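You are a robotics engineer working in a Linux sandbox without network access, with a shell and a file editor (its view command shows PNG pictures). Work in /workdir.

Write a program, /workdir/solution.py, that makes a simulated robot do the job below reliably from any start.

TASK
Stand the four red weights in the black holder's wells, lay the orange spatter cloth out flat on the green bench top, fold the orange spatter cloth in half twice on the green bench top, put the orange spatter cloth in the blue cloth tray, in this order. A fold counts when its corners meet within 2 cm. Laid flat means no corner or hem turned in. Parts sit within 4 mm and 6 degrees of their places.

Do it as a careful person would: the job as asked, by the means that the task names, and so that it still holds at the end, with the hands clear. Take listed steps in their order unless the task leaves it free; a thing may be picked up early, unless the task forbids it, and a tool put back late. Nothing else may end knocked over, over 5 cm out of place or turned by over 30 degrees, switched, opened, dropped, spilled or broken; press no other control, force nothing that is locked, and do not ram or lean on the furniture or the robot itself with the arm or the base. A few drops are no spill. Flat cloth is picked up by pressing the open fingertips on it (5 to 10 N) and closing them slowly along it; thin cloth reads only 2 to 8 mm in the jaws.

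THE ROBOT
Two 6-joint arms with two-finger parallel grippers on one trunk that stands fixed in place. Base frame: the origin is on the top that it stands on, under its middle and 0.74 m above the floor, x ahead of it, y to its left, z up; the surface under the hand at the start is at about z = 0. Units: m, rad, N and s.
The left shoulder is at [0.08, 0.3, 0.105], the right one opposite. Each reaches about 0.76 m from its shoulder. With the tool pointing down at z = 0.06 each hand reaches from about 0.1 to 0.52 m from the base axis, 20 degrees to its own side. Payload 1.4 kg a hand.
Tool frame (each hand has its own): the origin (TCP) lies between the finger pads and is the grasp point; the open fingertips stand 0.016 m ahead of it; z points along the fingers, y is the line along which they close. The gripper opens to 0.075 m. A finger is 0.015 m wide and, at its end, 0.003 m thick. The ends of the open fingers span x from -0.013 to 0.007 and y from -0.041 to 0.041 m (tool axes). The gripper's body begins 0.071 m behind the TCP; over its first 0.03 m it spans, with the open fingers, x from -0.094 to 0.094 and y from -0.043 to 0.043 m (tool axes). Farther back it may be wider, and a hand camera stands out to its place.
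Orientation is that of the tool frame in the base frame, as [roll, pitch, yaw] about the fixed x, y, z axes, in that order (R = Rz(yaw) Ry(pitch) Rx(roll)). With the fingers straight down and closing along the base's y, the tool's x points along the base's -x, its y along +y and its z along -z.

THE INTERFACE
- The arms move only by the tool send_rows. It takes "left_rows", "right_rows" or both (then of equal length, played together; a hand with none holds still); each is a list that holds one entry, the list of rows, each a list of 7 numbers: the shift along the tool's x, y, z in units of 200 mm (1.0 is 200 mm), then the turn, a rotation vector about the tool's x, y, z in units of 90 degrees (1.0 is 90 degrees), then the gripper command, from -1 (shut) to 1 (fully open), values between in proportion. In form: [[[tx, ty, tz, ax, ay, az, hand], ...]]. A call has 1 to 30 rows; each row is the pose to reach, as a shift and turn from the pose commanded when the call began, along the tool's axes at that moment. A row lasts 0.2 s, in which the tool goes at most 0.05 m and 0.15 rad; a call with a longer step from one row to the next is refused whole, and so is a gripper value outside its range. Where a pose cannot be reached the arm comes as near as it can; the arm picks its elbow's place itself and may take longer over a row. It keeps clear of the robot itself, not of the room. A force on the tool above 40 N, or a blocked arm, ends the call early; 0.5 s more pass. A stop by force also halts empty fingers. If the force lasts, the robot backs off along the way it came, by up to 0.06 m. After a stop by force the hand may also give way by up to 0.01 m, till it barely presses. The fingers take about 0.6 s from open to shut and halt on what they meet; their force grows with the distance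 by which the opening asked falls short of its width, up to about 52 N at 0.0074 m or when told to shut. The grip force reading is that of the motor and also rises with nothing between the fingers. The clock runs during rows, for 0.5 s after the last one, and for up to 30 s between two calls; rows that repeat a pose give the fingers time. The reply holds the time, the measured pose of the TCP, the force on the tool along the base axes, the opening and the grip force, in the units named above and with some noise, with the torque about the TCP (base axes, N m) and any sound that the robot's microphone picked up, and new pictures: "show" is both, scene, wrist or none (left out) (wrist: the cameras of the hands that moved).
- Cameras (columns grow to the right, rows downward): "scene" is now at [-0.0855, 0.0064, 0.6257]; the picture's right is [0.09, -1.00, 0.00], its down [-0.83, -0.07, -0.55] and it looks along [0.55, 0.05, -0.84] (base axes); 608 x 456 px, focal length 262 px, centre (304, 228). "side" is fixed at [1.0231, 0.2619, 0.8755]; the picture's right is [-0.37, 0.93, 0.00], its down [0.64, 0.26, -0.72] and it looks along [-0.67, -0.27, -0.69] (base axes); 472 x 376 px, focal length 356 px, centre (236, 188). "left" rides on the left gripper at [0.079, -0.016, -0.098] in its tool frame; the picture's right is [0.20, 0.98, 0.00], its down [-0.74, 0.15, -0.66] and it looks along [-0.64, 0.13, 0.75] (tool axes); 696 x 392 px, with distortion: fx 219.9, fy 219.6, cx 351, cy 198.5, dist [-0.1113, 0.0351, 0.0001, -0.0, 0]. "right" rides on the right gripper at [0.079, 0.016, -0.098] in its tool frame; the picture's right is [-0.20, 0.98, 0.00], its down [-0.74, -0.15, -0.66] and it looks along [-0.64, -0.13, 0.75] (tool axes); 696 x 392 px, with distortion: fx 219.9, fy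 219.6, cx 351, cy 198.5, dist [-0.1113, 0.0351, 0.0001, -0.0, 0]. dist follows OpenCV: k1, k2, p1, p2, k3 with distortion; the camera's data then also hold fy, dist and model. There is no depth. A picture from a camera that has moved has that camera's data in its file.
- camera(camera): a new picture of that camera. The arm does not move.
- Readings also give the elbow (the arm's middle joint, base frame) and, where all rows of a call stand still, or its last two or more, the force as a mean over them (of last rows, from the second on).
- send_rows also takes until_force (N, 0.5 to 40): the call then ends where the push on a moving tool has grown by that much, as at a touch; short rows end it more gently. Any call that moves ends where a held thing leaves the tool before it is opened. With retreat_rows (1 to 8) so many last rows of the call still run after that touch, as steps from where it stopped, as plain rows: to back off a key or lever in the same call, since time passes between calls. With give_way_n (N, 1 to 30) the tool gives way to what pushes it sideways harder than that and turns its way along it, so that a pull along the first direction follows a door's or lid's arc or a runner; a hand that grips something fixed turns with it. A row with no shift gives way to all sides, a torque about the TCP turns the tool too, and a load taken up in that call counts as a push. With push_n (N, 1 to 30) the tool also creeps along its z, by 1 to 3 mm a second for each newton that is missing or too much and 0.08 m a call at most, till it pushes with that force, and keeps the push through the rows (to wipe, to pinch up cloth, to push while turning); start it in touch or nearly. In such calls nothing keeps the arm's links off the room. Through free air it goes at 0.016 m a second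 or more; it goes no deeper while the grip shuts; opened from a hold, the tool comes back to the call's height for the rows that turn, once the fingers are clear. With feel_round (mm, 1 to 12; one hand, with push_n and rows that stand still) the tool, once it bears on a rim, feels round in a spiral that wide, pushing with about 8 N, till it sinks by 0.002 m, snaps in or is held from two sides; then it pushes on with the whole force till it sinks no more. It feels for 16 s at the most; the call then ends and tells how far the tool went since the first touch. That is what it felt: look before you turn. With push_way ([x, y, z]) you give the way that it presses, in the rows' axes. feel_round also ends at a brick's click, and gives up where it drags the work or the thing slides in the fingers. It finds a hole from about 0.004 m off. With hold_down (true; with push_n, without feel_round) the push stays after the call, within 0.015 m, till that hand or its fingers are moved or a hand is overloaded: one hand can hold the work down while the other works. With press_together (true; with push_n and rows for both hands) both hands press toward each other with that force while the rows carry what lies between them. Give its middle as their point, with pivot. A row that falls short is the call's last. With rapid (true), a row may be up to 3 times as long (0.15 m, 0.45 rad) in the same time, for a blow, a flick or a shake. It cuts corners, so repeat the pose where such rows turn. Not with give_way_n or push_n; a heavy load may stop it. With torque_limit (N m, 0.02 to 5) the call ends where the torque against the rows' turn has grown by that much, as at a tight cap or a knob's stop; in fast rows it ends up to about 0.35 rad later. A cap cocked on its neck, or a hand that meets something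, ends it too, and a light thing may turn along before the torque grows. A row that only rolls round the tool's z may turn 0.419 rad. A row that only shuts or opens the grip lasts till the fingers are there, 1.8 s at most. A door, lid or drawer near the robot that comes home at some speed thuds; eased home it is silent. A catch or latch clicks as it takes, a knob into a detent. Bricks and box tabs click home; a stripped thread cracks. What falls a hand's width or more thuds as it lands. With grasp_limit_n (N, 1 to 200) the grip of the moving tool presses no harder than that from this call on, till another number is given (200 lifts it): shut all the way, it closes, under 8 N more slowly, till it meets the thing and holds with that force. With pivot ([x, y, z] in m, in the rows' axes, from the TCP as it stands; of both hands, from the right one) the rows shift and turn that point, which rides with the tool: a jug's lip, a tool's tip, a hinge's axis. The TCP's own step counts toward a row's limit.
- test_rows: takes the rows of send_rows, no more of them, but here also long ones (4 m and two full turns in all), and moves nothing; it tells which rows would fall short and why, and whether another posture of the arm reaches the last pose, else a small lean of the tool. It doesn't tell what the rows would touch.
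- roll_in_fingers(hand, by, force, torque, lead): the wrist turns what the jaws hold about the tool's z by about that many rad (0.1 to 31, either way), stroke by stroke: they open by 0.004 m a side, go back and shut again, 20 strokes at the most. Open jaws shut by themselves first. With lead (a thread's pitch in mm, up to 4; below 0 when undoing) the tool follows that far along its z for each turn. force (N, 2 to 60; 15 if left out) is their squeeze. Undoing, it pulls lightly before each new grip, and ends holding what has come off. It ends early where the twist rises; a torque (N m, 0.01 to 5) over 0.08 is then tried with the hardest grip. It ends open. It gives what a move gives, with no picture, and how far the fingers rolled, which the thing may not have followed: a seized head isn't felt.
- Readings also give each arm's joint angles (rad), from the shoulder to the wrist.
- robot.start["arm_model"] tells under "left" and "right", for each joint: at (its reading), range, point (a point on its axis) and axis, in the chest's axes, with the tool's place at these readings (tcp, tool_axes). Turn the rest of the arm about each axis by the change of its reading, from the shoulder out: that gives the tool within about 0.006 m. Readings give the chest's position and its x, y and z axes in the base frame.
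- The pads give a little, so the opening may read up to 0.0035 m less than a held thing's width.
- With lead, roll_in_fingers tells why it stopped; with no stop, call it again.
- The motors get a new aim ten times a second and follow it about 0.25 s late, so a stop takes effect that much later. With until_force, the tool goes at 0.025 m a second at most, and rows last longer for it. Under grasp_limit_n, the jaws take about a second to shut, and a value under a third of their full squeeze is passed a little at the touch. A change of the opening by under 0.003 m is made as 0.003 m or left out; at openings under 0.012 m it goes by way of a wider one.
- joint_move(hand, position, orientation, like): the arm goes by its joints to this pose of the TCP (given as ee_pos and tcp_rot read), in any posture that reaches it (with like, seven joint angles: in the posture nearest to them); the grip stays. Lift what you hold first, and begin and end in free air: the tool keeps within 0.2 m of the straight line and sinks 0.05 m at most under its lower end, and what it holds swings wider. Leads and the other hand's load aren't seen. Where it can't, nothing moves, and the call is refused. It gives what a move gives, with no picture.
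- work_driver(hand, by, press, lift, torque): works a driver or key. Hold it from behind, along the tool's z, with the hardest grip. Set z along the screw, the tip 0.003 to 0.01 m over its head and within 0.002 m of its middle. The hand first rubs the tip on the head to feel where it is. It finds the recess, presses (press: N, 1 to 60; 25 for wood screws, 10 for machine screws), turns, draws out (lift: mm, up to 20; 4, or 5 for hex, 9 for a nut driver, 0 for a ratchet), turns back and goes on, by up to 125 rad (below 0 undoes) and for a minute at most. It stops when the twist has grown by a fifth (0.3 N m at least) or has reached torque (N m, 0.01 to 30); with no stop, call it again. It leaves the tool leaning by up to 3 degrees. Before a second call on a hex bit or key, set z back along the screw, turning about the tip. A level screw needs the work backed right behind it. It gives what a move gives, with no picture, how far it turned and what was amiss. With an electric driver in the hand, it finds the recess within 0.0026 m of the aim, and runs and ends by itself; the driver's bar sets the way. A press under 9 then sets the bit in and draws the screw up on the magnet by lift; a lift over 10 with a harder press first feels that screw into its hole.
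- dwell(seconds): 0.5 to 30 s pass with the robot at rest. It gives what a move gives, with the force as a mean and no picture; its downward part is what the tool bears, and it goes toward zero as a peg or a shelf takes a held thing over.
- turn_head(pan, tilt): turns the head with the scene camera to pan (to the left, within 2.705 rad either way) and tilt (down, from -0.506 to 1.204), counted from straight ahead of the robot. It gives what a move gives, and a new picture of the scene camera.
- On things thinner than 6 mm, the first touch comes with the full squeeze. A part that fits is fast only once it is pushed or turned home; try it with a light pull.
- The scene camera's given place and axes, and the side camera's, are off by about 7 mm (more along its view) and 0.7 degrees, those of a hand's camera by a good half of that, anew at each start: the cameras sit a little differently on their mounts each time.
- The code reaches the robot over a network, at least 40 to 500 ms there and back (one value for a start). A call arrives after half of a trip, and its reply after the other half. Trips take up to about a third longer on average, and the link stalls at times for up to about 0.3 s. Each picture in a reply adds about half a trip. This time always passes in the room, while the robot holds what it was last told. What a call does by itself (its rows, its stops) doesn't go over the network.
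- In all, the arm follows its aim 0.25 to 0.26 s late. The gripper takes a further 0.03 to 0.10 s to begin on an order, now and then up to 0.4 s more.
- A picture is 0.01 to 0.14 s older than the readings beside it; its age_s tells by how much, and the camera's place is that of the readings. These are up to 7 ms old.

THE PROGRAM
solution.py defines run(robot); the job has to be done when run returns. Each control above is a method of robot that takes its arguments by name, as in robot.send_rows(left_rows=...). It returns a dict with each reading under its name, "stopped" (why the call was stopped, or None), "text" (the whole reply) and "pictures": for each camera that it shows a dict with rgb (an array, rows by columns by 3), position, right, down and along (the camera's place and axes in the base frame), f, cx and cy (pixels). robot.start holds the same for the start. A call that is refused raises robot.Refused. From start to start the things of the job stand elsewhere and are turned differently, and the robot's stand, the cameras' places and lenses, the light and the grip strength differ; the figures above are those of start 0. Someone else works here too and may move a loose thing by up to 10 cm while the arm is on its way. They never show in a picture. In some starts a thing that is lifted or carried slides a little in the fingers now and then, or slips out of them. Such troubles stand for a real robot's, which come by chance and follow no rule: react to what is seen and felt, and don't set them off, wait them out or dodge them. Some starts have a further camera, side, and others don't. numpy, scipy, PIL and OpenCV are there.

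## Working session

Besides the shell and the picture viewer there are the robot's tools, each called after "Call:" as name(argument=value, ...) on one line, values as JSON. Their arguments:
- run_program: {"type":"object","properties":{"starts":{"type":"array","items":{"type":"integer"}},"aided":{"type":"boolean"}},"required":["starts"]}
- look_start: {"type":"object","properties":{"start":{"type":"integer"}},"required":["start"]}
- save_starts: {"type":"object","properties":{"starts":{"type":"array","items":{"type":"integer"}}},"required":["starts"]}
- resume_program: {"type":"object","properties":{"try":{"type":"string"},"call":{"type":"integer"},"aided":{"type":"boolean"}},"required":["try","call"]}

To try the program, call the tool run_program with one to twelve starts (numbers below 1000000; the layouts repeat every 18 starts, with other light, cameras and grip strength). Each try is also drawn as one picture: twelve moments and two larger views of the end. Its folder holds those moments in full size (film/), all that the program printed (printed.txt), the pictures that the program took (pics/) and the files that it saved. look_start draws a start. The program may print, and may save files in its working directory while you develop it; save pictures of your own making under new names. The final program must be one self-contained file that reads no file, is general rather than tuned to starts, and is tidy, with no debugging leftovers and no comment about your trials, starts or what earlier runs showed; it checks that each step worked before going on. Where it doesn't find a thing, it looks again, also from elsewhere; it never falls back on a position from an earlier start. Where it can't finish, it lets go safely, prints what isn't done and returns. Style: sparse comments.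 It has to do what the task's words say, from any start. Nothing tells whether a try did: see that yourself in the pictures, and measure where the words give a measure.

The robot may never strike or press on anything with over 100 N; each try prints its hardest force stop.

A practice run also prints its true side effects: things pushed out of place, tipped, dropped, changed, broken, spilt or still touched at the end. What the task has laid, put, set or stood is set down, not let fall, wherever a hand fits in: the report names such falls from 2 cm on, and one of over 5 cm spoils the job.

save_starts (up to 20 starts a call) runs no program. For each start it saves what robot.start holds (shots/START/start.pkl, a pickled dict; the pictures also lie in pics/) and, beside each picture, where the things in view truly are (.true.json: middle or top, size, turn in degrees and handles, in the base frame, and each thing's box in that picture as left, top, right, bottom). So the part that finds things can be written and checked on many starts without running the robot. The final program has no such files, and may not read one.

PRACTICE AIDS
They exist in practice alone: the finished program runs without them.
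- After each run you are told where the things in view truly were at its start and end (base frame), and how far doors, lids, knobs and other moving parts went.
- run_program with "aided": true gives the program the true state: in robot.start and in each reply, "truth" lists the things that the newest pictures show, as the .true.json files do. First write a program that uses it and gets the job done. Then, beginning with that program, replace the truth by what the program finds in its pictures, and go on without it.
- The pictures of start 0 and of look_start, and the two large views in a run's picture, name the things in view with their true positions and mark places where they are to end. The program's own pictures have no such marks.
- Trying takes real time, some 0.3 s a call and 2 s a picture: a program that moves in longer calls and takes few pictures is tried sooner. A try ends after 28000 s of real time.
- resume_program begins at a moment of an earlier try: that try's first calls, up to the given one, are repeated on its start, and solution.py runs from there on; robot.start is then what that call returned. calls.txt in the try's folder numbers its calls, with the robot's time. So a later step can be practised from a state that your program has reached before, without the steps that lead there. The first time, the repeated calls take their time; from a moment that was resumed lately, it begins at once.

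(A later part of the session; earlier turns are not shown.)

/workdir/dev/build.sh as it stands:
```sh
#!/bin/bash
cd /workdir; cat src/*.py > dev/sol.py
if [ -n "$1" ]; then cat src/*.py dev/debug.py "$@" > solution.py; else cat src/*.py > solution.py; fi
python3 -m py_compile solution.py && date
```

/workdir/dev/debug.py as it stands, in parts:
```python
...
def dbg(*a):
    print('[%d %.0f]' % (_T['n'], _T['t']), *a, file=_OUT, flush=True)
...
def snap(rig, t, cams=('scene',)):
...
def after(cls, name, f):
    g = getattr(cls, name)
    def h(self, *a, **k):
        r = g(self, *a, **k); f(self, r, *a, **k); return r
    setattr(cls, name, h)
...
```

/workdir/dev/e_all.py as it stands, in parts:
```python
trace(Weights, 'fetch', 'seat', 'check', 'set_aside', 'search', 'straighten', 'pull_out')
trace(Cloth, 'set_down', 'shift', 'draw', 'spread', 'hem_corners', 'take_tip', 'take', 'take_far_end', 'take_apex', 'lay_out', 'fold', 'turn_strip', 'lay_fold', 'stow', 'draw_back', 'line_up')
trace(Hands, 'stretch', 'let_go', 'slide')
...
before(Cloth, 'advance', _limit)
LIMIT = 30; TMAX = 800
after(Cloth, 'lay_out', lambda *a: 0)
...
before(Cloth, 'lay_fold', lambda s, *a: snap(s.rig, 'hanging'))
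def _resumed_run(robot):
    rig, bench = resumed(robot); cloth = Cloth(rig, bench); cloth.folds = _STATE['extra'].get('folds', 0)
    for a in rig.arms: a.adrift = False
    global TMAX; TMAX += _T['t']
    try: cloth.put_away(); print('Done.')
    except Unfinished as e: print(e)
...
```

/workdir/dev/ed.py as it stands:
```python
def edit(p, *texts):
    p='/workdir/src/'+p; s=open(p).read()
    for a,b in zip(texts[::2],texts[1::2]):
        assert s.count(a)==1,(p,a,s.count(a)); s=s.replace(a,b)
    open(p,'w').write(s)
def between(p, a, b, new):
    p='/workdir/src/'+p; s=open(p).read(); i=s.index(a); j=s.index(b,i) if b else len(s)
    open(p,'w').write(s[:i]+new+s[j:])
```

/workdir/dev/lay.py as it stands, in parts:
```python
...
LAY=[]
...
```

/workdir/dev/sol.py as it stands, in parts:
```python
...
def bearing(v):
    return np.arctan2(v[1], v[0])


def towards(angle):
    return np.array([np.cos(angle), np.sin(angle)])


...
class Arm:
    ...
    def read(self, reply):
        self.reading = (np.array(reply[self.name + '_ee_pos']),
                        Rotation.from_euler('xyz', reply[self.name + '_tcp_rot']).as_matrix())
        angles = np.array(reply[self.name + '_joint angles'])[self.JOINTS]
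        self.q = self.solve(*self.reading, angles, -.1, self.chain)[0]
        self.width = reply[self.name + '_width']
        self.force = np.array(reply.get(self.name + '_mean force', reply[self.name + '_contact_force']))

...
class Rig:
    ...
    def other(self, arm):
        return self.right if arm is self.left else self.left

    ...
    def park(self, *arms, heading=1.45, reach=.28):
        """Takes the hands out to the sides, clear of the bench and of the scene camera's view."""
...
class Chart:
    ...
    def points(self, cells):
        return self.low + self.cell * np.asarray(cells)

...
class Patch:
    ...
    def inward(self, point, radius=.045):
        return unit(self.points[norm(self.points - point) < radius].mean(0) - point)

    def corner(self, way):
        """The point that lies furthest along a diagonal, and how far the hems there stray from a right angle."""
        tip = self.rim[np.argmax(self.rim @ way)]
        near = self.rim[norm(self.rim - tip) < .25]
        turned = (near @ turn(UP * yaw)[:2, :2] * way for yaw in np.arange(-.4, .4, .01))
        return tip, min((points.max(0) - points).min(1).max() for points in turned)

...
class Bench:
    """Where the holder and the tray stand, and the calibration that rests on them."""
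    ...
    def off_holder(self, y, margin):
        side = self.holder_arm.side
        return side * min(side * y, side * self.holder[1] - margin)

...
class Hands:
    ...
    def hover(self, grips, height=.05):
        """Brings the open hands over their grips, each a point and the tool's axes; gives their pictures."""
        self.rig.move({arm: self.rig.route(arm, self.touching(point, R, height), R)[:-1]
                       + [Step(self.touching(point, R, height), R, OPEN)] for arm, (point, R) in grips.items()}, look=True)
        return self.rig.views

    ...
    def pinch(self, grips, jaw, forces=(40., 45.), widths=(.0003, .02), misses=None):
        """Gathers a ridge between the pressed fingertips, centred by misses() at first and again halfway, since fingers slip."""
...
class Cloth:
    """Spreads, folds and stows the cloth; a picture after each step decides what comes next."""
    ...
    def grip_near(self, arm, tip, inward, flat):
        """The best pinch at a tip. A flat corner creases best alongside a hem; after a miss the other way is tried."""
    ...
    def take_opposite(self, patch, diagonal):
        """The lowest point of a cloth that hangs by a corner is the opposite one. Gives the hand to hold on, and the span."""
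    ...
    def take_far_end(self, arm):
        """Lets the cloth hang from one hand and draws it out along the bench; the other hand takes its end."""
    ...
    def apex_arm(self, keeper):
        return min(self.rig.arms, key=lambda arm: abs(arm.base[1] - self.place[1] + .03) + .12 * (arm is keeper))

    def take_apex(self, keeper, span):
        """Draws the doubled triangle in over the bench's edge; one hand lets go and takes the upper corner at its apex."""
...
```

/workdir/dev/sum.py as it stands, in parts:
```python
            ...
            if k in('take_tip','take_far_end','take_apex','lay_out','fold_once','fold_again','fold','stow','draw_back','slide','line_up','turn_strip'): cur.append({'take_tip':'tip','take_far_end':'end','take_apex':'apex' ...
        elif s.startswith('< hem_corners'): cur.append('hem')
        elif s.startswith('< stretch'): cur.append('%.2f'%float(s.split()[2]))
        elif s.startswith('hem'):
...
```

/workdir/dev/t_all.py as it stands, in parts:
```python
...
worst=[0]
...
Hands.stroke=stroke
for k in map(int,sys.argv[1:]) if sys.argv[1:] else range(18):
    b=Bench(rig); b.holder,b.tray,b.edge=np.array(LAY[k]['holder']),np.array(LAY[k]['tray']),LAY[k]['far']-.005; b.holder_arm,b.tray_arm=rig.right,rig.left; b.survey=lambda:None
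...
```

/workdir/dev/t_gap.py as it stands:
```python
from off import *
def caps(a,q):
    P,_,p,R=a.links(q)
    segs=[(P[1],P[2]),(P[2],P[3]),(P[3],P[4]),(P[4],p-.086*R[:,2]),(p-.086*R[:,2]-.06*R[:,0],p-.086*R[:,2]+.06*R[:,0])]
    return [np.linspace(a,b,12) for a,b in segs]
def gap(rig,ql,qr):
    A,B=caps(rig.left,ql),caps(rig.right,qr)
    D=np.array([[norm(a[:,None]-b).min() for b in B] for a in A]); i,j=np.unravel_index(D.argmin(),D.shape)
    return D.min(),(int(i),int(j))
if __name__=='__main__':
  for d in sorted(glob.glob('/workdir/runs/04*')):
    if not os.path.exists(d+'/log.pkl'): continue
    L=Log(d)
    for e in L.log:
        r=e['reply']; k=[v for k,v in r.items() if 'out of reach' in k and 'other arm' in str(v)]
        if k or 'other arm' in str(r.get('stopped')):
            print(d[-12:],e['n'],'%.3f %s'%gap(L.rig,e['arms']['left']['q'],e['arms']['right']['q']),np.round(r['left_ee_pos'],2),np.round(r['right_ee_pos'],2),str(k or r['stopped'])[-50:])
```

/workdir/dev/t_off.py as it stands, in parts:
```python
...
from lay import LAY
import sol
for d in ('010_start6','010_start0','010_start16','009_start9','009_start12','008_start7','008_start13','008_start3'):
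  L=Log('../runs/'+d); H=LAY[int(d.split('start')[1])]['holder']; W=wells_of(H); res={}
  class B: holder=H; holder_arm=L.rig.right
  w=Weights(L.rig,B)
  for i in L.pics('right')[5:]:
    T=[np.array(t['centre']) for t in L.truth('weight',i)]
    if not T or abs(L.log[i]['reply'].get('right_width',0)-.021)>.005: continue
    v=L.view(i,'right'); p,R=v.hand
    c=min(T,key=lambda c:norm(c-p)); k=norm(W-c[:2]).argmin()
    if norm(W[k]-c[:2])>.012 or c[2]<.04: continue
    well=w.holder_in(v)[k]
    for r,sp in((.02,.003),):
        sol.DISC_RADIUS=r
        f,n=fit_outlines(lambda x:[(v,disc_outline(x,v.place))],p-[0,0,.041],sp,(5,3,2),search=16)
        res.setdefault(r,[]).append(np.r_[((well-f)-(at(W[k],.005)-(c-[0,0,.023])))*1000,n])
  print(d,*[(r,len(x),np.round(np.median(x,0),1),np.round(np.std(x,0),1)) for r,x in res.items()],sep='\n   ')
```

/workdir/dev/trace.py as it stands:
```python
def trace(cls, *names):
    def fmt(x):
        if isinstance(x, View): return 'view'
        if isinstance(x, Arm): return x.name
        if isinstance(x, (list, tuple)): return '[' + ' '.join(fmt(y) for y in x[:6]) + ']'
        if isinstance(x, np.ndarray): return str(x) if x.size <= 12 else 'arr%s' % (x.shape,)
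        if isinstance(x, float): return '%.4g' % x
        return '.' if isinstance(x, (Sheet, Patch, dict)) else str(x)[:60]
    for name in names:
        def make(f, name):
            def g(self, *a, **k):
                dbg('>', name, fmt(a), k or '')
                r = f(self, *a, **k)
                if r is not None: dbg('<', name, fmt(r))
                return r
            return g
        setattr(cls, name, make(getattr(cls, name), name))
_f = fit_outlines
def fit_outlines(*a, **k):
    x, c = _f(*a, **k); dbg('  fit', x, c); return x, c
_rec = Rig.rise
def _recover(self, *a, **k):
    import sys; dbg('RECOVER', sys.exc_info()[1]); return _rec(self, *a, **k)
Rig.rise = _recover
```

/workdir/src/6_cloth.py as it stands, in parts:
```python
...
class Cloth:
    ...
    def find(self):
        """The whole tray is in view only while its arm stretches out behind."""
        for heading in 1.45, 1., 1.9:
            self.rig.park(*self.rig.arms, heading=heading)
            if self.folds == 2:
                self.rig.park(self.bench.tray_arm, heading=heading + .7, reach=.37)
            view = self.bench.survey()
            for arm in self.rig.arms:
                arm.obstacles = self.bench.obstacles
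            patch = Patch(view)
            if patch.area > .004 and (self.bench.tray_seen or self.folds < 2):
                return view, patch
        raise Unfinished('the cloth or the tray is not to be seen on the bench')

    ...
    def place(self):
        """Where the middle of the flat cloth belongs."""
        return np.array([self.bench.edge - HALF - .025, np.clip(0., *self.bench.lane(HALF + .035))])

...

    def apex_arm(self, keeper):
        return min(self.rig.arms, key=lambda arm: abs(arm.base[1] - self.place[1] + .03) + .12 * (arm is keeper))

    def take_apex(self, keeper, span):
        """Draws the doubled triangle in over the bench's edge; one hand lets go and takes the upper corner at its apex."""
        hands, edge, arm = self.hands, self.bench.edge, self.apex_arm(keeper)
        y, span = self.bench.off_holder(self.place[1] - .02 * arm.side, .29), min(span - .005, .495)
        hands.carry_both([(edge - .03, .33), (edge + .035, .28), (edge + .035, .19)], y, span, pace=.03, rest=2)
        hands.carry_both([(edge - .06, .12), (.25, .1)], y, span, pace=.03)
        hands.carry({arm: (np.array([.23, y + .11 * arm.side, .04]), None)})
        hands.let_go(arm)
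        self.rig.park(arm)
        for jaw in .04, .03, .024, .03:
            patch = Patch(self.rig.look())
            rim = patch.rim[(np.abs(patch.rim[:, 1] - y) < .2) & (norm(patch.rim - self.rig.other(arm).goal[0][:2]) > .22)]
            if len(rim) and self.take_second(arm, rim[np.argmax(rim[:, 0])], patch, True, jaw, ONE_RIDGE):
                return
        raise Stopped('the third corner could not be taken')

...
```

```bash
cd /workdir/dev; python3 - <<'E'
s=open('t_all.py').read()
s=s[:s.index('for k in map(int')]+'''
import sol
class FP(Patch):
    def __init__(s,*a,**k):
        x,y=np.meshgrid(np.arange(-.205,.206,.005),np.arange(-.205,.206,.005)); P=np.c_[x.ravel(),y.ravel()]
        s.points=P+CEN[0]; s.rim=s.points[np.abs(P).max(1)>.203]; s.area=.168
CEN=[0]; sol.Patch=FP; rig.look=lambda *a:None
def take(s,grips,*a):
    poses={arm:(g.tip+g.offset,g.axes) for arm,g in grips.items()}; s.hands.hover(poses)
    for arm,g in grips.items(): s.hands.twist[arm]=bearing(-g.axes[:,0])-bearing(g.inward)
    s.hands.pinch(poses,.04)
Cloth.take=take
Cloth.take_second=lambda *a:True
for k in map(int,sys.argv[1:]) if sys.argv[1:] else range(18):
    b=Bench(rig); b.holder,b.tray,b.edge=np.array(LAY[k]['holder']),np.array(LAY[k]['tray']),LAY[k]['far']-.005; b.holder_arm,b.tray_arm=rig.right,rig.left; b.survey=lambda:None
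    for a in rig.arms: a.obstacles=b.obstacles
    c=Cloth(rig,b); out=['%d'%k]; t=time.time(); CEN[0]=c.place+[.005,0]; p=FP()
    def do(n,f,park=True):
        if park: rig.park(*rig.arms)
        worst[0]=0; info[0]=''; G[0]=(1,0)
        try: f(); out.append(n+info[0]+(' gap %.3f%s'%G[0] if G[0][0]<.135 else '')+(' MISS %.3f'%worst[0] if worst[0]>.002 else ''))
        except Stopped as e: out.append(n+' !'+str(e))
    for ahead in 1,-1:
        for arm in rig.arms:
            o=rig.other(arm)
            if c.apex_arm(arm) is not o: continue
            d={a:c.grip_near(a,t_,p.inward(t_),True) for a,w in((arm,ahead),(o,-ahead)) for t_ in [p.corner([w,a.side])[0]]}
            if max(g.cost for g in d.values())>3: out.append('x'); continue
            do('diag%d%s'%(ahead,arm.name[0]),lambda:c.take_opposite(p,d)); do('apex',lambda:c.take_apex(arm,.5),False)
    do('back',lambda:[rig.park(rig.left,heading=h+.7,reach=.37) for h in(1.45,1.,1.9)])
    for arm in rig.arms:
        def f():
            pt=b.tray[:2] if arm.side>0 else c.place
            c.take({arm:c.grip_near(arm,pt,towards(0.),False)}); c.take_far_end(arm)
        do('hang'+arm.name[0],f)
    print(' | '.join(out),'%.0fs'%(time.time()-t),flush=True)
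'''
open('t_all2.py','w').write(s)
E
python3 t_all2.py
```

```text
0 | diag1l | apex | diag1r | apex | diag-1l | apex | diag-1r | apex | back MISS 0.009 | hangl | hangr 4s
1 | diag1l | apex | diag1r | apex | diag-1l | apex | diag-1r | apex | back MISS 0.009 | hangl | hangr 4s
2 | diag1l | apex | diag1r | apex | diag-1l | apex | diag-1r | apex | back MISS 0.009 | hangl | hangr 4s
3 | x | x | x | x | back MISS 0.009 | hangl | hangr 1s
4 | x | diag-1l | apex | back MISS 0.009 | hangl | hangr 2s
5 | x | diag-1l | apex | back MISS 0.009 | hangl | hangr 2s
6 | x | diag-1r | apex | back MISS 0.009 | hangl | hangr 2s
7 | diag1l | apex | diag1r | apex | diag-1l | apex | diag-1r | apex | back MISS 0.009 | hangl | hangr 3s
8 | diag1l | apex | diag1r | apex | diag-1l | apex | diag-1r | apex | back MISS 0.009 | hangl | hangr 3s
9 | diag1l | apex | diag1r | apex | diag-1l | apex | diag-1r | apex | back MISS 0.009 | hangl | hangr 3s
10 | diag1l | apex | diag1r | apex | diag-1l | apex | diag-1r | apex | back MISS 0.009 | hangl | hangr 3s
11 | x | diag-1l | apex | back MISS 0.009 | hangl | hangr 1s
12 | diag1l | apex | diag1r | apex | diag-1l | apex | diag-1r | apex | back MISS 0.009 | hangl | hangr 3s
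13 | diag1l | apex | diag1r | apex | diag-1l | apex | diag-1r | apex | back MISS 0.009 | hangl | hangr 3s
14 | x | diag-1l | apex | back MISS 0.009 | hangl | hangr 2s
15 | diag1l | apex | diag1r | apex | diag-1l | apex | diag-1r | apex | back MISS 0.009 | hangl | hangr 3s
16 | diag1l | apex | diag1r | apex | diag-1l | apex | diag-1r | apex | back MISS 0.009 | hangl | hangr 4s
17 | x | diag1r | apex | diag-1l | apex | x | back MISS 0.009 | hangl | hangr 2s
```

```bash
cd /workdir/dev; cat > /tmp/p.py <<'E'
from ed import *
edit('6_cloth.py', "heading=heading + .7, reach=.37", "heading=heading + .6, reach=.37", "+ .12 * (arm is keeper))", "+ .17 * (arm is keeper))")
E
PYTHONPATH=. python3 /tmp/p.py; ./build.sh; sed -i "s/heading=h+.7/heading=h+.6/; s/out=\['%d'%k\]/out=['%d y%.3f'%(k,c.place[1])]/" t_all2.py; python3 t_all2.py | cut -c1-150; python3 t_all.py 0 6 11 | cut -c150-300
```

```text
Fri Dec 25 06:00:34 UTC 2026
0 y-0.019 | diag1l | apex | diag1r | apex | diag-1l | apex | diag-1r | apex | back | hangl | hangr 4s
1 y-0.014 | diag1l | apex | diag1r | apex | diag-1l | apex | diag-1r | apex | back | hangl | hangr 4s
2 y0.002 | diag1l | apex | diag1r | apex | diag-1l | apex | diag-1r | apex | back | hangl | hangr 4s
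3 y-0.006 | x | x | x | x | back | hangl | hangr 1s
4 y-0.057 | x | diag-1l | apex | back | hangl | hangr 2s
5 y-0.063 | x | diag-1l | apex | back | hangl | hangr 2s
6 y0.172 | x | diag-1r | apex | back | hangl | hangr 2s
7 y0.001 | diag1l | apex | diag1r | apex | diag-1l | apex | diag-1r | apex | back | hangl | hangr 4s
8 y0.002 | diag1l | apex | diag1r | apex | diag-1l | apex | diag-1r | apex | back | hangl | hangr 4s
9 y0.002 | diag1l | apex | diag1r | apex | diag-1l | apex | diag-1r | apex | back | hangl | hangr 4s
10 y0.002 | diag1l | apex | diag1r | apex | diag-1l | apex | diag-1r | apex | back | hangl | hangr 4s
11 y-0.083 | x | diag-1l | apex | back | hangl | hangr 1s
12 y-0.014 | diag1l | apex | diag1r | apex | diag-1l | apex | diag-1r | apex | back | hangl | hangr 4s
13 y0.002 | diag1l | apex | diag1r | apex | diag-1l | apex | diag-1r | apex | back | hangl | hangr 4s
14 y-0.087 | x | diag-1l | apex | back | hangl | hangr 2s
15 y0.002 | diag1l | apex | diag1r | apex | diag-1l | apex | diag-1r | apex | back | hangl | hangr 4s
16 y0.002 | diag1l | apex | diag1r | apex | diag-1l | apex | diag-1r | apex | back | hangl | hangr 4s
17 y-0.024 | x | diag1r | apex | diag-1l | apex | x | back | hangl | hangr 3s
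 0.118(4, 4) | line l(0,0)h-0.0..-1.6 l0.3 | stow 2s
 0.118(4, 4) | line l(0,0)h0.4..-0.9 l0.0 | stow 3s
p 0.118(4, 4) | line l(0,0)h-0.1..-1.6 l0.1 | stow 2s
```

```bash
cd /workdir/dev; cat > /tmp/p.py <<'E'
from ed import *
between('6_cloth.py', '    def apex_arm(', '    def take_apex(', '''    def apex_line(self, arm):
        return self.bench.off_holder(arm.side * (max(arm.side * self.place[1], -.02) - .02), .29)

    def apex_arm(self, keeper):
        other = self.rig.other(keeper)
        return other if self.apex_line(other) * other.side > -.1 else keeper

''')
edit('6_cloth.py', "y, span = self.bench.off_holder(self.place[1] - .02 * arm.side, .29), min(", "y, span = self.apex_line(arm), min(")
E
PYTHONPATH=. python3 /tmp/p.py; ./build.sh; python3 t_all2.py 4 5 6 11 14 17| cut -c1-150
python3 - <<'E'
s=open('e_all.py').read()
s=s.replace("'hem_corners', ","'open_corners', 'take_opposite', ").replace("LIMIT = 30; TMAX = 800","LIMIT = 40; TMAX = 850")
s=s.replace("def _resumed_run","after(Cloth, 'open_corners', lambda s, r, p: dbg('   ROUTE', 'hem' if r[0] else 'diag ' + next(iter(r[1])).name if r[1] else 'tip'))\ndef _packet(self, sheet):\n    snap(self.rig, 'packet', ('left',))\nbefore(Cloth, 'line_up', lambda *a: 0)\ndef _resumed_run")
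open('e_all.py','w').write(s)
s=open('sum.py').read()
s=s.replace("elif s.startswith('< hem_corners'): cur.append('hem')","elif s.startswith('< hem_corners'): cur.append('hem')\n        elif s.startswith('ROUTE') and 'tip' not in s: cur.append(s[6:].upper()[:6])")
open('sum.py','w').write(s)
E
grep -n "def after" -A14 debug.py; sed -n '/    def fold(self/,/    def side_middle/p' ../src/6_cloth.py | head -5
```

```text
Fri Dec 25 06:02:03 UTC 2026
4 y-0.057 | x | diag1r | apex | diag-1l | apex | x | back | hangl | hangr 3s
5 y-0.063 | x | diag1r | apex | diag-1l | apex | x | back | hangl | hangr 3s
6 y0.172 | x | diag-1r | apex | back | hangl | hangr 2s
11 y-0.083 | x | diag1r | apex | diag-1l | apex | x | back | hangl | hangr 2s
14 y-0.087 | x | diag1r | apex | diag-1l | apex | x | back | hangl | hangr 3s
17 y-0.024 | x | diag1r | apex | diag-1l | apex | x | back | hangl | hangr 3s
70:def after(cls, name, f):
71-    g = getattr(cls, name)
72-    def h(self, *a, **k):
73-        r = g(self, *a, **k); f(self, r, *a, **k); return r
74-    setattr(cls, name, h)
75-def before(cls, name, f):
76-    g = getattr(cls, name)
77-    def h(self, *a, **k):
78-        f(self, *a, **k); return g(self, *a, **k)
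79-    setattr(cls, name, h)
    def fold(self, sheet):
        """Folds the cloth across its yaw, unless the hands' pictures show a corner turned in."""
        hands, grips = self.hands, {}
        least = hands.least_lean(sheet.widths.mean())
        for arm in self.rig.arms:
```

```bash
cd /workdir/dev; rm -rf src_061; cp -r ../src src_061; ./build.sh dev/trace.py dev/e_all.py; python3 -m pyflakes sol.py 2>/dev/null | head
```

```text
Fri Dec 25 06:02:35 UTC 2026
```

Call:
run_program(starts=[169,170,173,174,175,176,179,181,182,183,184,186], aided=true)

```text
start 169: the program ran to its end; ended at 861 s after 315 calls; force stops 0; side effects: none; picture: runs/061_start169/film.png
truly, at the start (base frame, m): red cloth weight middle [0.454, -0.185, 0.023], turned 54.0 degrees; red cloth weight middle [0.527, -0.259, 0.023], turned 67.0 degrees; red cloth weight middle [0.444, -0.403, 0.023], turned 132.0 degrees; red cloth weight middle [0.426, -0.304, 0.023], turned -68.0 degrees; orange spatter cloth middle [0.355, 0.066, 0.023], its own corners [[0.346, -0.069, 0.001], [0.438, 0.031, 0.001], [0.247, 0.183, 0.001], [0.323, -0.029, 0.036]], 18% lying open; green bench top top [0.235, 0.05, 0.0], turned 90.0 degrees; cloth tray top [0.32, 0.396, 0.004], turned 83.0 degrees; blue cloth tray middle [0.32, 0.396, 0.015], turned 83.0 degrees
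truly, at the end (base frame, m): red cloth weight middle [0.346, -0.347, 0.028], turned 30.0 degrees; red cloth weight middle [0.346, -0.273, 0.028], turned 63.0 degrees; red cloth weight middle [0.273, -0.274, 0.028], turned 154.0 degrees; red cloth weight middle [0.272, -0.347, 0.028], turned -79.0 degrees; orange spatter cloth middle [0.287, 0.089, 0.005], its own corners [[0.392, -0.005, 0.011], [0.39, -0.005, 0.001], [0.381, -0.014, 0.001], [0.394, 0.004, 0.001]], 25% lying open; green bench top top [0.235, 0.05, 0.0], turned 90.0 degrees; cloth tray top [0.32, 0.396, 0.004], turned 83.0 degrees; blue cloth tray middle [0.32, 0.396, 0.015], turned 83.0 degrees
Stopped: debug limit. Not done: spread the cloth, fold it twice and put it in the tray.

start 170: the program ran to its end; ended at 886 s after 324 calls; force stops 0; side effects: none; picture: runs/061_start170/film.png
truly, at the start (base frame, m): red cloth weight middle [0.511, -0.265, 0.023], turned -124.0 degrees; red cloth weight middle [0.497, -0.357, 0.023], turned 36.0 degrees; red cloth weight middle [0.529, -0.193, 0.023], turned -121.0 degrees; red cloth weight middle [0.393, -0.461, 0.023], turned 165.0 degrees; orange spatter cloth middle [0.367, 0.081, 0.022], its own corners [[0.417, -0.04, 0.001], [0.457, 0.091, 0.012], [0.239, 0.158, 0.001], [0.388, -0.015, 0.017]], 19% lying open; green bench top top [0.235, 0.05, 0.0], turned 90.0 degrees; cloth tray top [0.377, 0.435, 0.004], turned 60.0 degrees; blue cloth tray middle [0.377, 0.435, 0.015], turned 60.0 degrees
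truly, at the end (base frame, m): red cloth weight middle [0.347, -0.348, 0.028], turned -134.0 degrees; red cloth weight middle [0.272, -0.347, 0.028], turned 25.0 degrees; red cloth weight middle [0.346, -0.274, 0.028], turned -128.0 degrees; red cloth weight middle [0.273, -0.274, 0.028], turned -162.0 degrees; orange spatter cloth middle [0.467, 0.017, -0.003], its own corners [[0.238, -0.152, 0.001], [0.598, -0.181, -0.045], [0.641, 0.139, -0.096], [0.324, 0.196, 0.001]], 69% lying open; green bench top top [0.235, 0.05, 0.0], turned 90.0 degrees; cloth tray top [0.377, 0.435, 0.004], turned 60.0 degrees; blue cloth tray middle [0.377, 0.435, 0.015], turned 60.0 degrees
Stopped: debug limit. Not done: spread the cloth, fold it twice and put it in the tray.

start 173: the program ran to its end; ended at 896 s after 319 calls; force stops 0; side effects: none; picture: runs/061_start173/film.png
truly, at the start (base frame, m): red cloth weight middle [0.453, -0.339, 0.023], turned -57.0 degrees; red cloth weight middle [0.444, -0.246, 0.023], turned 156.0 degrees; red cloth weight middle [0.274, -0.233, 0.023], turned 61.0 degrees; red cloth weight middle [0.4, -0.439, 0.023], turned -140.0 degrees; orange spatter cloth middle [0.299, -0.006, 0.021], its own corners [[0.337, -0.127, 0.001], [0.397, 0.0, 0.003], [0.154, 0.066, 0.001], [0.306, -0.109, 0.003]], 20% lying open; green bench top top [0.185, 0.0, 0.0], turned 90.0 degrees; cloth tray top [0.357, 0.269, 0.004], turned 93.0 degrees; blue cloth tray middle [0.357, 0.269, 0.015], turned 93.0 degrees
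truly, at the end (base frame, m): red cloth weight middle [0.296, -0.396, 0.028], turned -73.0 degrees; red cloth weight middle [0.296, -0.324, 0.028], turned 143.0 degrees; red cloth weight middle [0.222, -0.396, 0.028], turned -20.0 degrees; red cloth weight middle [0.222, -0.323, 0.028], turned -155.0 degrees; orange spatter cloth middle [0.374, -0.08, 0.002], its own corners [[0.465, 0.129, 0.013], [0.474, -0.281, 0.007], [0.476, -0.285, 0.001], [0.468, 0.127, 0.001]], 50% lying open; green bench top top [0.185, 0.0, 0.0], turned 90.0 degrees; cloth tray top [0.356, 0.271, 0.004], turned 92.0 degrees; blue cloth tray middle [0.356, 0.271, 0.015], turned 92.0 degrees
Stopped: debug limit. Not done: spread the cloth, fold it twice and put it in the tray.

start 174: the program ran to its end; ended at 580 s after 222 calls; force stops 0; side effects: none; picture: runs/061_start174/film.png
truly, at the start (base frame, m): red cloth weight middle [0.287, -0.183, 0.023], turned -47.0 degrees; red cloth weight middle [0.46, -0.298, 0.023], turned -112.0 degrees; red cloth weight middle [0.432, -0.422, 0.023], turned 33.0 degrees; red cloth weight middle [0.525, -0.345, 0.023], turned 94.0 degrees; orange spatter cloth middle [0.381, -0.002, 0.025], its own corners [[0.43, -0.107, 0.001], [0.451, 0.032, 0.002], [0.224, 0.051, 0.004], [0.426, -0.097, 0.007]], 18% lying open; green bench top top [0.235, 0.05, 0.0], turned 90.0 degrees; cloth tray top [0.334, 0.397, 0.004], turned 115.0 degrees; blue cloth tray middle [0.334, 0.397, 0.015], turned 115.0 degrees
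truly, at the end (base frame, m): red cloth weight middle [0.274, -0.274, 0.028], turned -67.0 degrees; red cloth weight middle [0.273, -0.347, 0.028], turned -124.0 degrees; red cloth weight middle [0.346, -0.273, 0.028], turned 57.0 degrees; red cloth weight middle [0.346, -0.347, 0.028], turned 90.0 degrees; orange spatter cloth middle [0.334, 0.399, 0.008], its own corners [[0.464, 0.359, 0.011], [0.468, 0.351, 0.007], [0.467, 0.352, 0.005], [0.466, 0.359, 0.005]], 25% lying open; green bench top top [0.235, 0.05, 0.0], turned 90.0 degrees; cloth tray top [0.334, 0.397, 0.004], turned 115.0 degrees; blue cloth tray middle [0.334, 0.397, 0.015], turned 115.0 degrees
Done.

start 175: the program ran to its end; ended at 889 s after 326 calls; force stops 0; side effects: none; picture: runs/061_start175/film.png
truly, at the start (base frame, m): red cloth weight middle [0.546, -0.262, 0.023], turned 164.0 degrees; red cloth weight middle [0.485, -0.189, 0.023], turned -125.0 degrees; red cloth weight middle [0.457, -0.266, 0.023], turned 106.0 degrees; red cloth weight middle [0.454, -0.354, 0.023], turned -33.0 degrees; orange spatter cloth middle [0.283, -0.015, 0.021], its own corners [[0.364, -0.114, 0.001], [0.364, 0.035, 0.001], [0.157, 0.004, 0.001], [0.294, -0.061, 0.008]], 19% lying open; green bench top top [0.235, 0.05, 0.0], turned 90.0 degrees; cloth tray top [0.295, 0.495, 0.004], turned 109.0 degrees; blue cloth tray middle [0.295, 0.495, 0.015], turned 109.0 degrees
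truly, at the end (base frame, m): red cloth weight middle [0.346, -0.274, 0.028], turned 166.0 degrees; red cloth weight middle [0.347, -0.347, 0.028], turned -157.0 degrees; red cloth weight middle [0.272, -0.274, 0.028], turned 109.0 degrees; red cloth weight middle [0.272, -0.347, 0.028], turned -37.0 degrees; orange spatter cloth middle [0.491, 0.036, 0.002], its own corners [[0.57, 0.207, 0.001], [0.605, -0.17, -0.005], [0.226, -0.065, 0.001], [0.454, 0.181, 0.002]], 61% lying open; green bench top top [0.235, 0.05, 0.0], turned 90.0 degrees; cloth tray top [0.295, 0.495, 0.004], turned 109.0 degrees; blue cloth tray middle [0.295, 0.495, 0.015], turned 109.0 degrees
Stopped: debug limit. Not done: spread the cloth, fold it twice and put it in the tray.

start 176: the program ran to its end; ended at 873 s after 321 calls; force stops 0; side effects: none; picture: runs/061_start176/film.png
truly, at the start (base frame, m): red cloth weight middle [0.466, -0.497, 0.023], turned 104.0 degrees; red cloth weight middle [0.528, -0.299, 0.023], turned -54.0 degrees; red cloth weight middle [0.432, -0.321, 0.023], turned -13.0 degrees; red cloth weight middle [0.485, -0.419, 0.023], turned -151.0 degrees; orange spatter cloth middle [0.367, -0.03, 0.025], its own corners [[0.417, -0.158, 0.001], [0.452, -0.02, 0.001], [0.21, 0.03, 0.003], [0.397, -0.139, 0.027]], 17% lying open; green bench top top [0.235, -0.05, 0.0], turned 90.0 degrees; cloth tray top [0.33, 0.337, 0.004], turned 67.0 degrees; blue cloth tray middle [0.33, 0.337, 0.015], turned 67.0 degrees
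truly, at the end (base frame, m): red cloth weight middle [0.346, -0.447, 0.028], turned 103.0 degrees; red cloth weight middle [0.346, -0.373, 0.028], turned -68.0 degrees; red cloth weight middle [0.273, -0.446, 0.028], turned -44.0 degrees; red cloth weight middle [0.272, -0.373, 0.028], turned -155.0 degrees; orange spatter cloth middle [0.362, -0.085, 0.001], its own corners [[0.17, 0.13, 0.003], [0.152, -0.281, 0.005], [0.56, -0.301, 0.005], [0.572, 0.103, 0.012]], 99% lying open; green bench top top [0.235, -0.05, 0.0], turned 90.0 degrees; cloth tray top [0.33, 0.337, 0.004], turned 67.0 degrees; blue cloth tray middle [0.33, 0.337, 0.015], turned 67.0 degrees
Stopped: debug limit. Not done: spread the cloth, fold it twice and put it in the tray.

start 179: the program ran to its end; ended at 905 s after 312 calls; force stops 0; side effects: none; picture: runs/061_start179/film.png
truly, at the start (base frame, m): red cloth weight middle [0.535, -0.324, 0.023], turned 81.0 degrees; red cloth weight middle [0.429, -0.316, 0.023], turned -57.0 degrees; red cloth weight middle [0.459, -0.435, 0.023], turned 133.0 degrees; red cloth weight middle [0.426, -0.184, 0.023], turned 166.0 degrees; orange spatter cloth middle [0.232, 0.015, 0.022], its own corners [[0.307, -0.09, 0.001], [0.321, 0.053, 0.001], [0.069, 0.04, 0.001], [0.281, -0.084, 0.011]], 20% lying open; green bench top top [0.235, 0.05, 0.0], turned 90.0 degrees; cloth tray top [0.389, 0.381, 0.004], turned 62.0 degrees; blue cloth tray middle [0.389, 0.381, 0.015], turned 62.0 degrees
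truly, at the end (base frame, m): red cloth weight middle [0.346, -0.347, 0.028], turned 74.0 degrees; red cloth weight middle [0.273, -0.274, 0.028], turned -47.0 degrees; red cloth weight middle [0.346, -0.274, 0.028], turned 157.0 degrees; red cloth weight middle [0.272, -0.346, 0.028], turned 136.0 degrees; orange spatter cloth middle [0.321, -0.029, 0.014], its own corners [[0.204, 0.038, 0.022], [0.405, -0.022, 0.006], [0.385, 0.017, 0.004], [0.249, 0.07, 0.029]], 25% lying open; green bench top top [0.235, 0.05, 0.0], turned 90.0 degrees; cloth tray top [0.389, 0.381, 0.004], turned 62.0 degrees; blue cloth tray middle [0.389, 0.381, 0.015], turned 62.0 degrees
Stopped: debug limit. Not done: spread the cloth, fold it twice and put it in the tray.

start 181: the program ran to its end; ended at 1012 s after 353 calls; force stops 1, the hardest at 40 N; side effects: none; picture: runs/061_start181/film.png
truly, at the start (base frame, m): red cloth weight middle [0.499, -0.192, 0.023], turned -36.0 degrees; red cloth weight middle [0.557, -0.262, 0.023], turned 120.0 degrees; red cloth weight middle [0.412, -0.509, 0.023], turned 145.0 degrees; red cloth weight middle [0.473, -0.312, 0.023], turned -109.0 degrees; orange spatter cloth middle [0.394, 0.073, 0.024], its own corners [[0.401, -0.055, 0.001], [0.475, 0.066, 0.004], [0.268, 0.187, 0.001], [0.388, -0.025, 0.05]], 17% lying open; green bench top top [0.235, 0.05, 0.0], turned 90.0 degrees; cloth tray top [0.263, 0.353, 0.004], turned 91.0 degrees; blue cloth tray middle [0.263, 0.353, 0.015], turned 91.0 degrees
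truly, at the end (base frame, m): red cloth weight middle [0.346, -0.346, 0.028], turned -59.0 degrees; red cloth weight middle [0.346, -0.274, 0.028], turned 121.0 degrees; red cloth weight middle [0.272, -0.348, 0.028], turned 163.0 degrees; red cloth weight middle [0.272, -0.274, 0.028], turned -95.0 degrees; orange spatter cloth middle [0.475, -0.006, -0.01], its own corners [[0.603, -0.205, -0.086], [0.289, -0.199, 0.013], [0.29, 0.206, 0.001], [0.606, 0.185, -0.099]], 78% lying open; green bench top top [0.235, 0.05, 0.0], turned 90.0 degrees; cloth tray top [0.263, 0.353, 0.004], turned 91.0 degrees; blue cloth tray middle [0.263, 0.353, 0.015], turned 91.0 degrees
Stopped: debug limit. Not done: spread the cloth, fold it twice and put it in the tray.

start 182: the program ran to its end; ended at 854 s after 268 calls; force stops 0; side effects: none; picture: runs/061_start182/film.png
truly, at the start (base frame, m): red cloth weight middle [0.511, -0.335, 0.023], turned -71.0 degrees; red cloth weight middle [0.439, -0.447, 0.023], turned -56.0 degrees; red cloth weight middle [0.495, -0.203, 0.023], turned 44.0 degrees; red cloth weight middle [0.425, -0.185, 0.023], turned -167.0 degrees; orange spatter cloth middle [0.365, -0.035, 0.02], its own corners [[0.427, -0.138, 0.001], [0.432, 0.008, 0.001], [0.202, 0.011, 0.001], [0.389, -0.151, 0.024]], 19% lying open; green bench top top [0.235, 0.05, 0.0], turned 90.0 degrees; cloth tray top [0.286, 0.501, 0.004], turned 95.0 degrees; blue cloth tray middle [0.286, 0.501, 0.015], turned 95.0 degrees
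truly, at the end (base frame, m): red cloth weight middle [0.346, -0.347, 0.028], turned -77.0 degrees; red cloth weight middle [0.273, -0.274, 0.028], turned -28.0 degrees; red cloth weight middle [0.346, -0.274, 0.028], turned 38.0 degrees; red cloth weight middle [0.273, -0.347, 0.028], turned 163.0 degrees; orange spatter cloth middle [0.424, 0.014, 0.002], its own corners [[0.525, -0.192, 0.001], [0.521, 0.221, 0.001], [0.517, 0.223, 0.002], [0.524, -0.189, 0.004]], 51% lying open; green bench top top [0.235, 0.05, 0.0], turned 90.0 degrees; cloth tray top [0.286, 0.501, 0.004], turned 95.0 degrees; blue cloth tray middle [0.286, 0.501, 0.015], turned 95.0 degrees
Stopped: debug limit. Not done: spread the cloth, fold it twice and put it in the tray.

start 183: the program ran to its end; ended at 973 s after 347 calls; force stops 0; side effects: cloth tray is still touched; picture: runs/061_start183/film.png
truly, at the start (base frame, m): red cloth weight middle [0.286, -0.239, 0.023], turned -122.0 degrees; red cloth weight middle [0.351, -0.572, 0.023], turned -141.0 degrees; red cloth weight middle [0.381, -0.317, 0.023], turned -116.0 degrees; red cloth weight middle [0.278, -0.536, 0.023], turned -156.0 degrees; orange spatter cloth middle [0.331, -0.029, 0.023], its own corners [[0.314, -0.159, 0.001], [0.412, -0.056, 0.002], [0.227, 0.111, 0.001], [0.318, -0.126, 0.032]], 19% lying open; green bench top top [0.185, 0.0, 0.0], turned 90.0 degrees; cloth tray top [0.323, 0.399, 0.004], turned 101.0 degrees; blue cloth tray middle [0.323, 0.399, 0.015], turned 101.0 degrees
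truly, at the end (base frame, m): red cloth weight middle [0.222, -0.324, 0.028], turned -173.0 degrees; red cloth weight middle [0.223, -0.397, 0.028], turned -100.0 degrees; red cloth weight middle [0.296, -0.396, 0.028], turned -138.0 degrees; red cloth weight middle [0.296, -0.324, 0.028], turned -111.0 degrees; orange spatter cloth middle [0.419, -0.008, 0.004], its own corners [[0.24, -0.189, 0.01], [0.329, 0.142, 0.021], [0.576, 0.162, -0.086], [0.551, -0.202, -0.04]], 61% lying open; green bench top top [0.185, 0.0, 0.0], turned 90.0 degrees; cloth tray top [0.159, -0.067, 0.028], turned 167.0 degrees
Stopped: debug limit. Not done: spread the cloth, fold it twice and put it in the tray.

start 184: the program ran to its end; ended at 902 s after 310 calls; force stops 1, the hardest at 40 N; side effects: none; picture: runs/061_start184/film.png
truly, at the start (base frame, m): red cloth weight middle [0.549, -0.44, 0.023], turned 17.0 degrees; red cloth weight middle [0.456, -0.284, 0.023], turned -47.0 degrees; red cloth weight middle [0.447, -0.485, 0.023], turned 80.0 degrees; red cloth weight middle [0.358, -0.237, 0.023], turned -52.0 degrees; orange spatter cloth middle [0.274, 0.051, 0.023], its own corners [[0.292, -0.084, 0.001], [0.354, 0.044, 0.005], [0.164, 0.094, 0.001], [0.285, -0.023, 0.044]], 18% lying open; green bench top top [0.235, 0.0, 0.0], turned 90.0 degrees; cloth tray top [0.325, 0.366, 0.004], turned 119.0 degrees; blue cloth tray middle [0.325, 0.366, 0.015], turned 119.0 degrees
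truly, at the end (base frame, m): red cloth weight middle [0.346, -0.397, 0.028], turned 14.0 degrees; red cloth weight middle [0.272, -0.396, 0.028], turned -73.0 degrees; red cloth weight middle [0.346, -0.324, 0.028], turned 82.0 degrees; red cloth weight middle [0.272, -0.323, 0.028], turned -69.0 degrees; orange spatter cloth middle [0.486, -0.056, -0.013], its own corners [[0.606, -0.25, -0.105], [0.597, 0.14, -0.099], [0.292, 0.149, 0.005], [0.306, -0.263, 0.002]], 75% lying open; green bench top top [0.235, 0.0, 0.0], turned 90.0 degrees; cloth tray top [0.325, 0.366, 0.004], turned 119.0 degrees; blue cloth tray middle [0.325, 0.366, 0.015], turned 119.0 degrees
Stopped: debug limit. Not done: spread the cloth, fold it twice and put it in the tray.

start 186: the program ran to its end; ended at 935 s after 323 calls; force stops 0; side effects: none; picture: runs/061_start186/film.png
truly, at the start (base frame, m): red cloth weight middle [0.449, -0.206, 0.023], turned -71.0 degrees; red cloth weight middle [0.51, -0.119, 0.023], turned 10.0 degrees; red cloth weight middle [0.441, -0.109, 0.023], turned 30.0 degrees; red cloth weight middle [0.529, -0.019, 0.023], turned -167.0 degrees; orange spatter cloth middle [0.38, 0.248, 0.023], its own corners [[0.424, 0.125, 0.001], [0.463, 0.265, 0.001], [0.233, 0.319, 0.001], [0.421, 0.141, 0.027]], 16% lying open; green bench top top [0.235, 0.25, 0.0], turned 90.0 degrees; cloth tray top [0.274, 0.555, 0.004], turned 105.0 degrees; blue cloth tray middle [0.274, 0.555, 0.015], turned 105.0 degrees
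truly, at the end (base frame, m): red cloth weight middle [0.273, -0.148, 0.028], turned -49.0 degrees; red cloth weight middle [0.345, -0.148, 0.028], turned 12.0 degrees; red cloth weight middle [0.272, -0.074, 0.028], turned 51.0 degrees; red cloth weight middle [0.348, -0.072, 0.028], turned -158.0 degrees; orange spatter cloth middle [0.342, 0.18, 0.015], its own corners [[0.257, 0.234, 0.028], [0.353, 0.16, 0.001], [0.46, 0.344, 0.01], [0.441, 0.099, 0.014]], 22% lying open; green bench top top [0.235, 0.25, 0.0], turned 90.0 degrees; cloth tray top [0.274, 0.555, 0.004], turned 105.0 degrees; blue cloth tray middle [0.274, 0.555, 0.015], turned 105.0 degrees
Stopped: debug limit. Not done: spread the cloth, fold it twice and put it in the tray.
```

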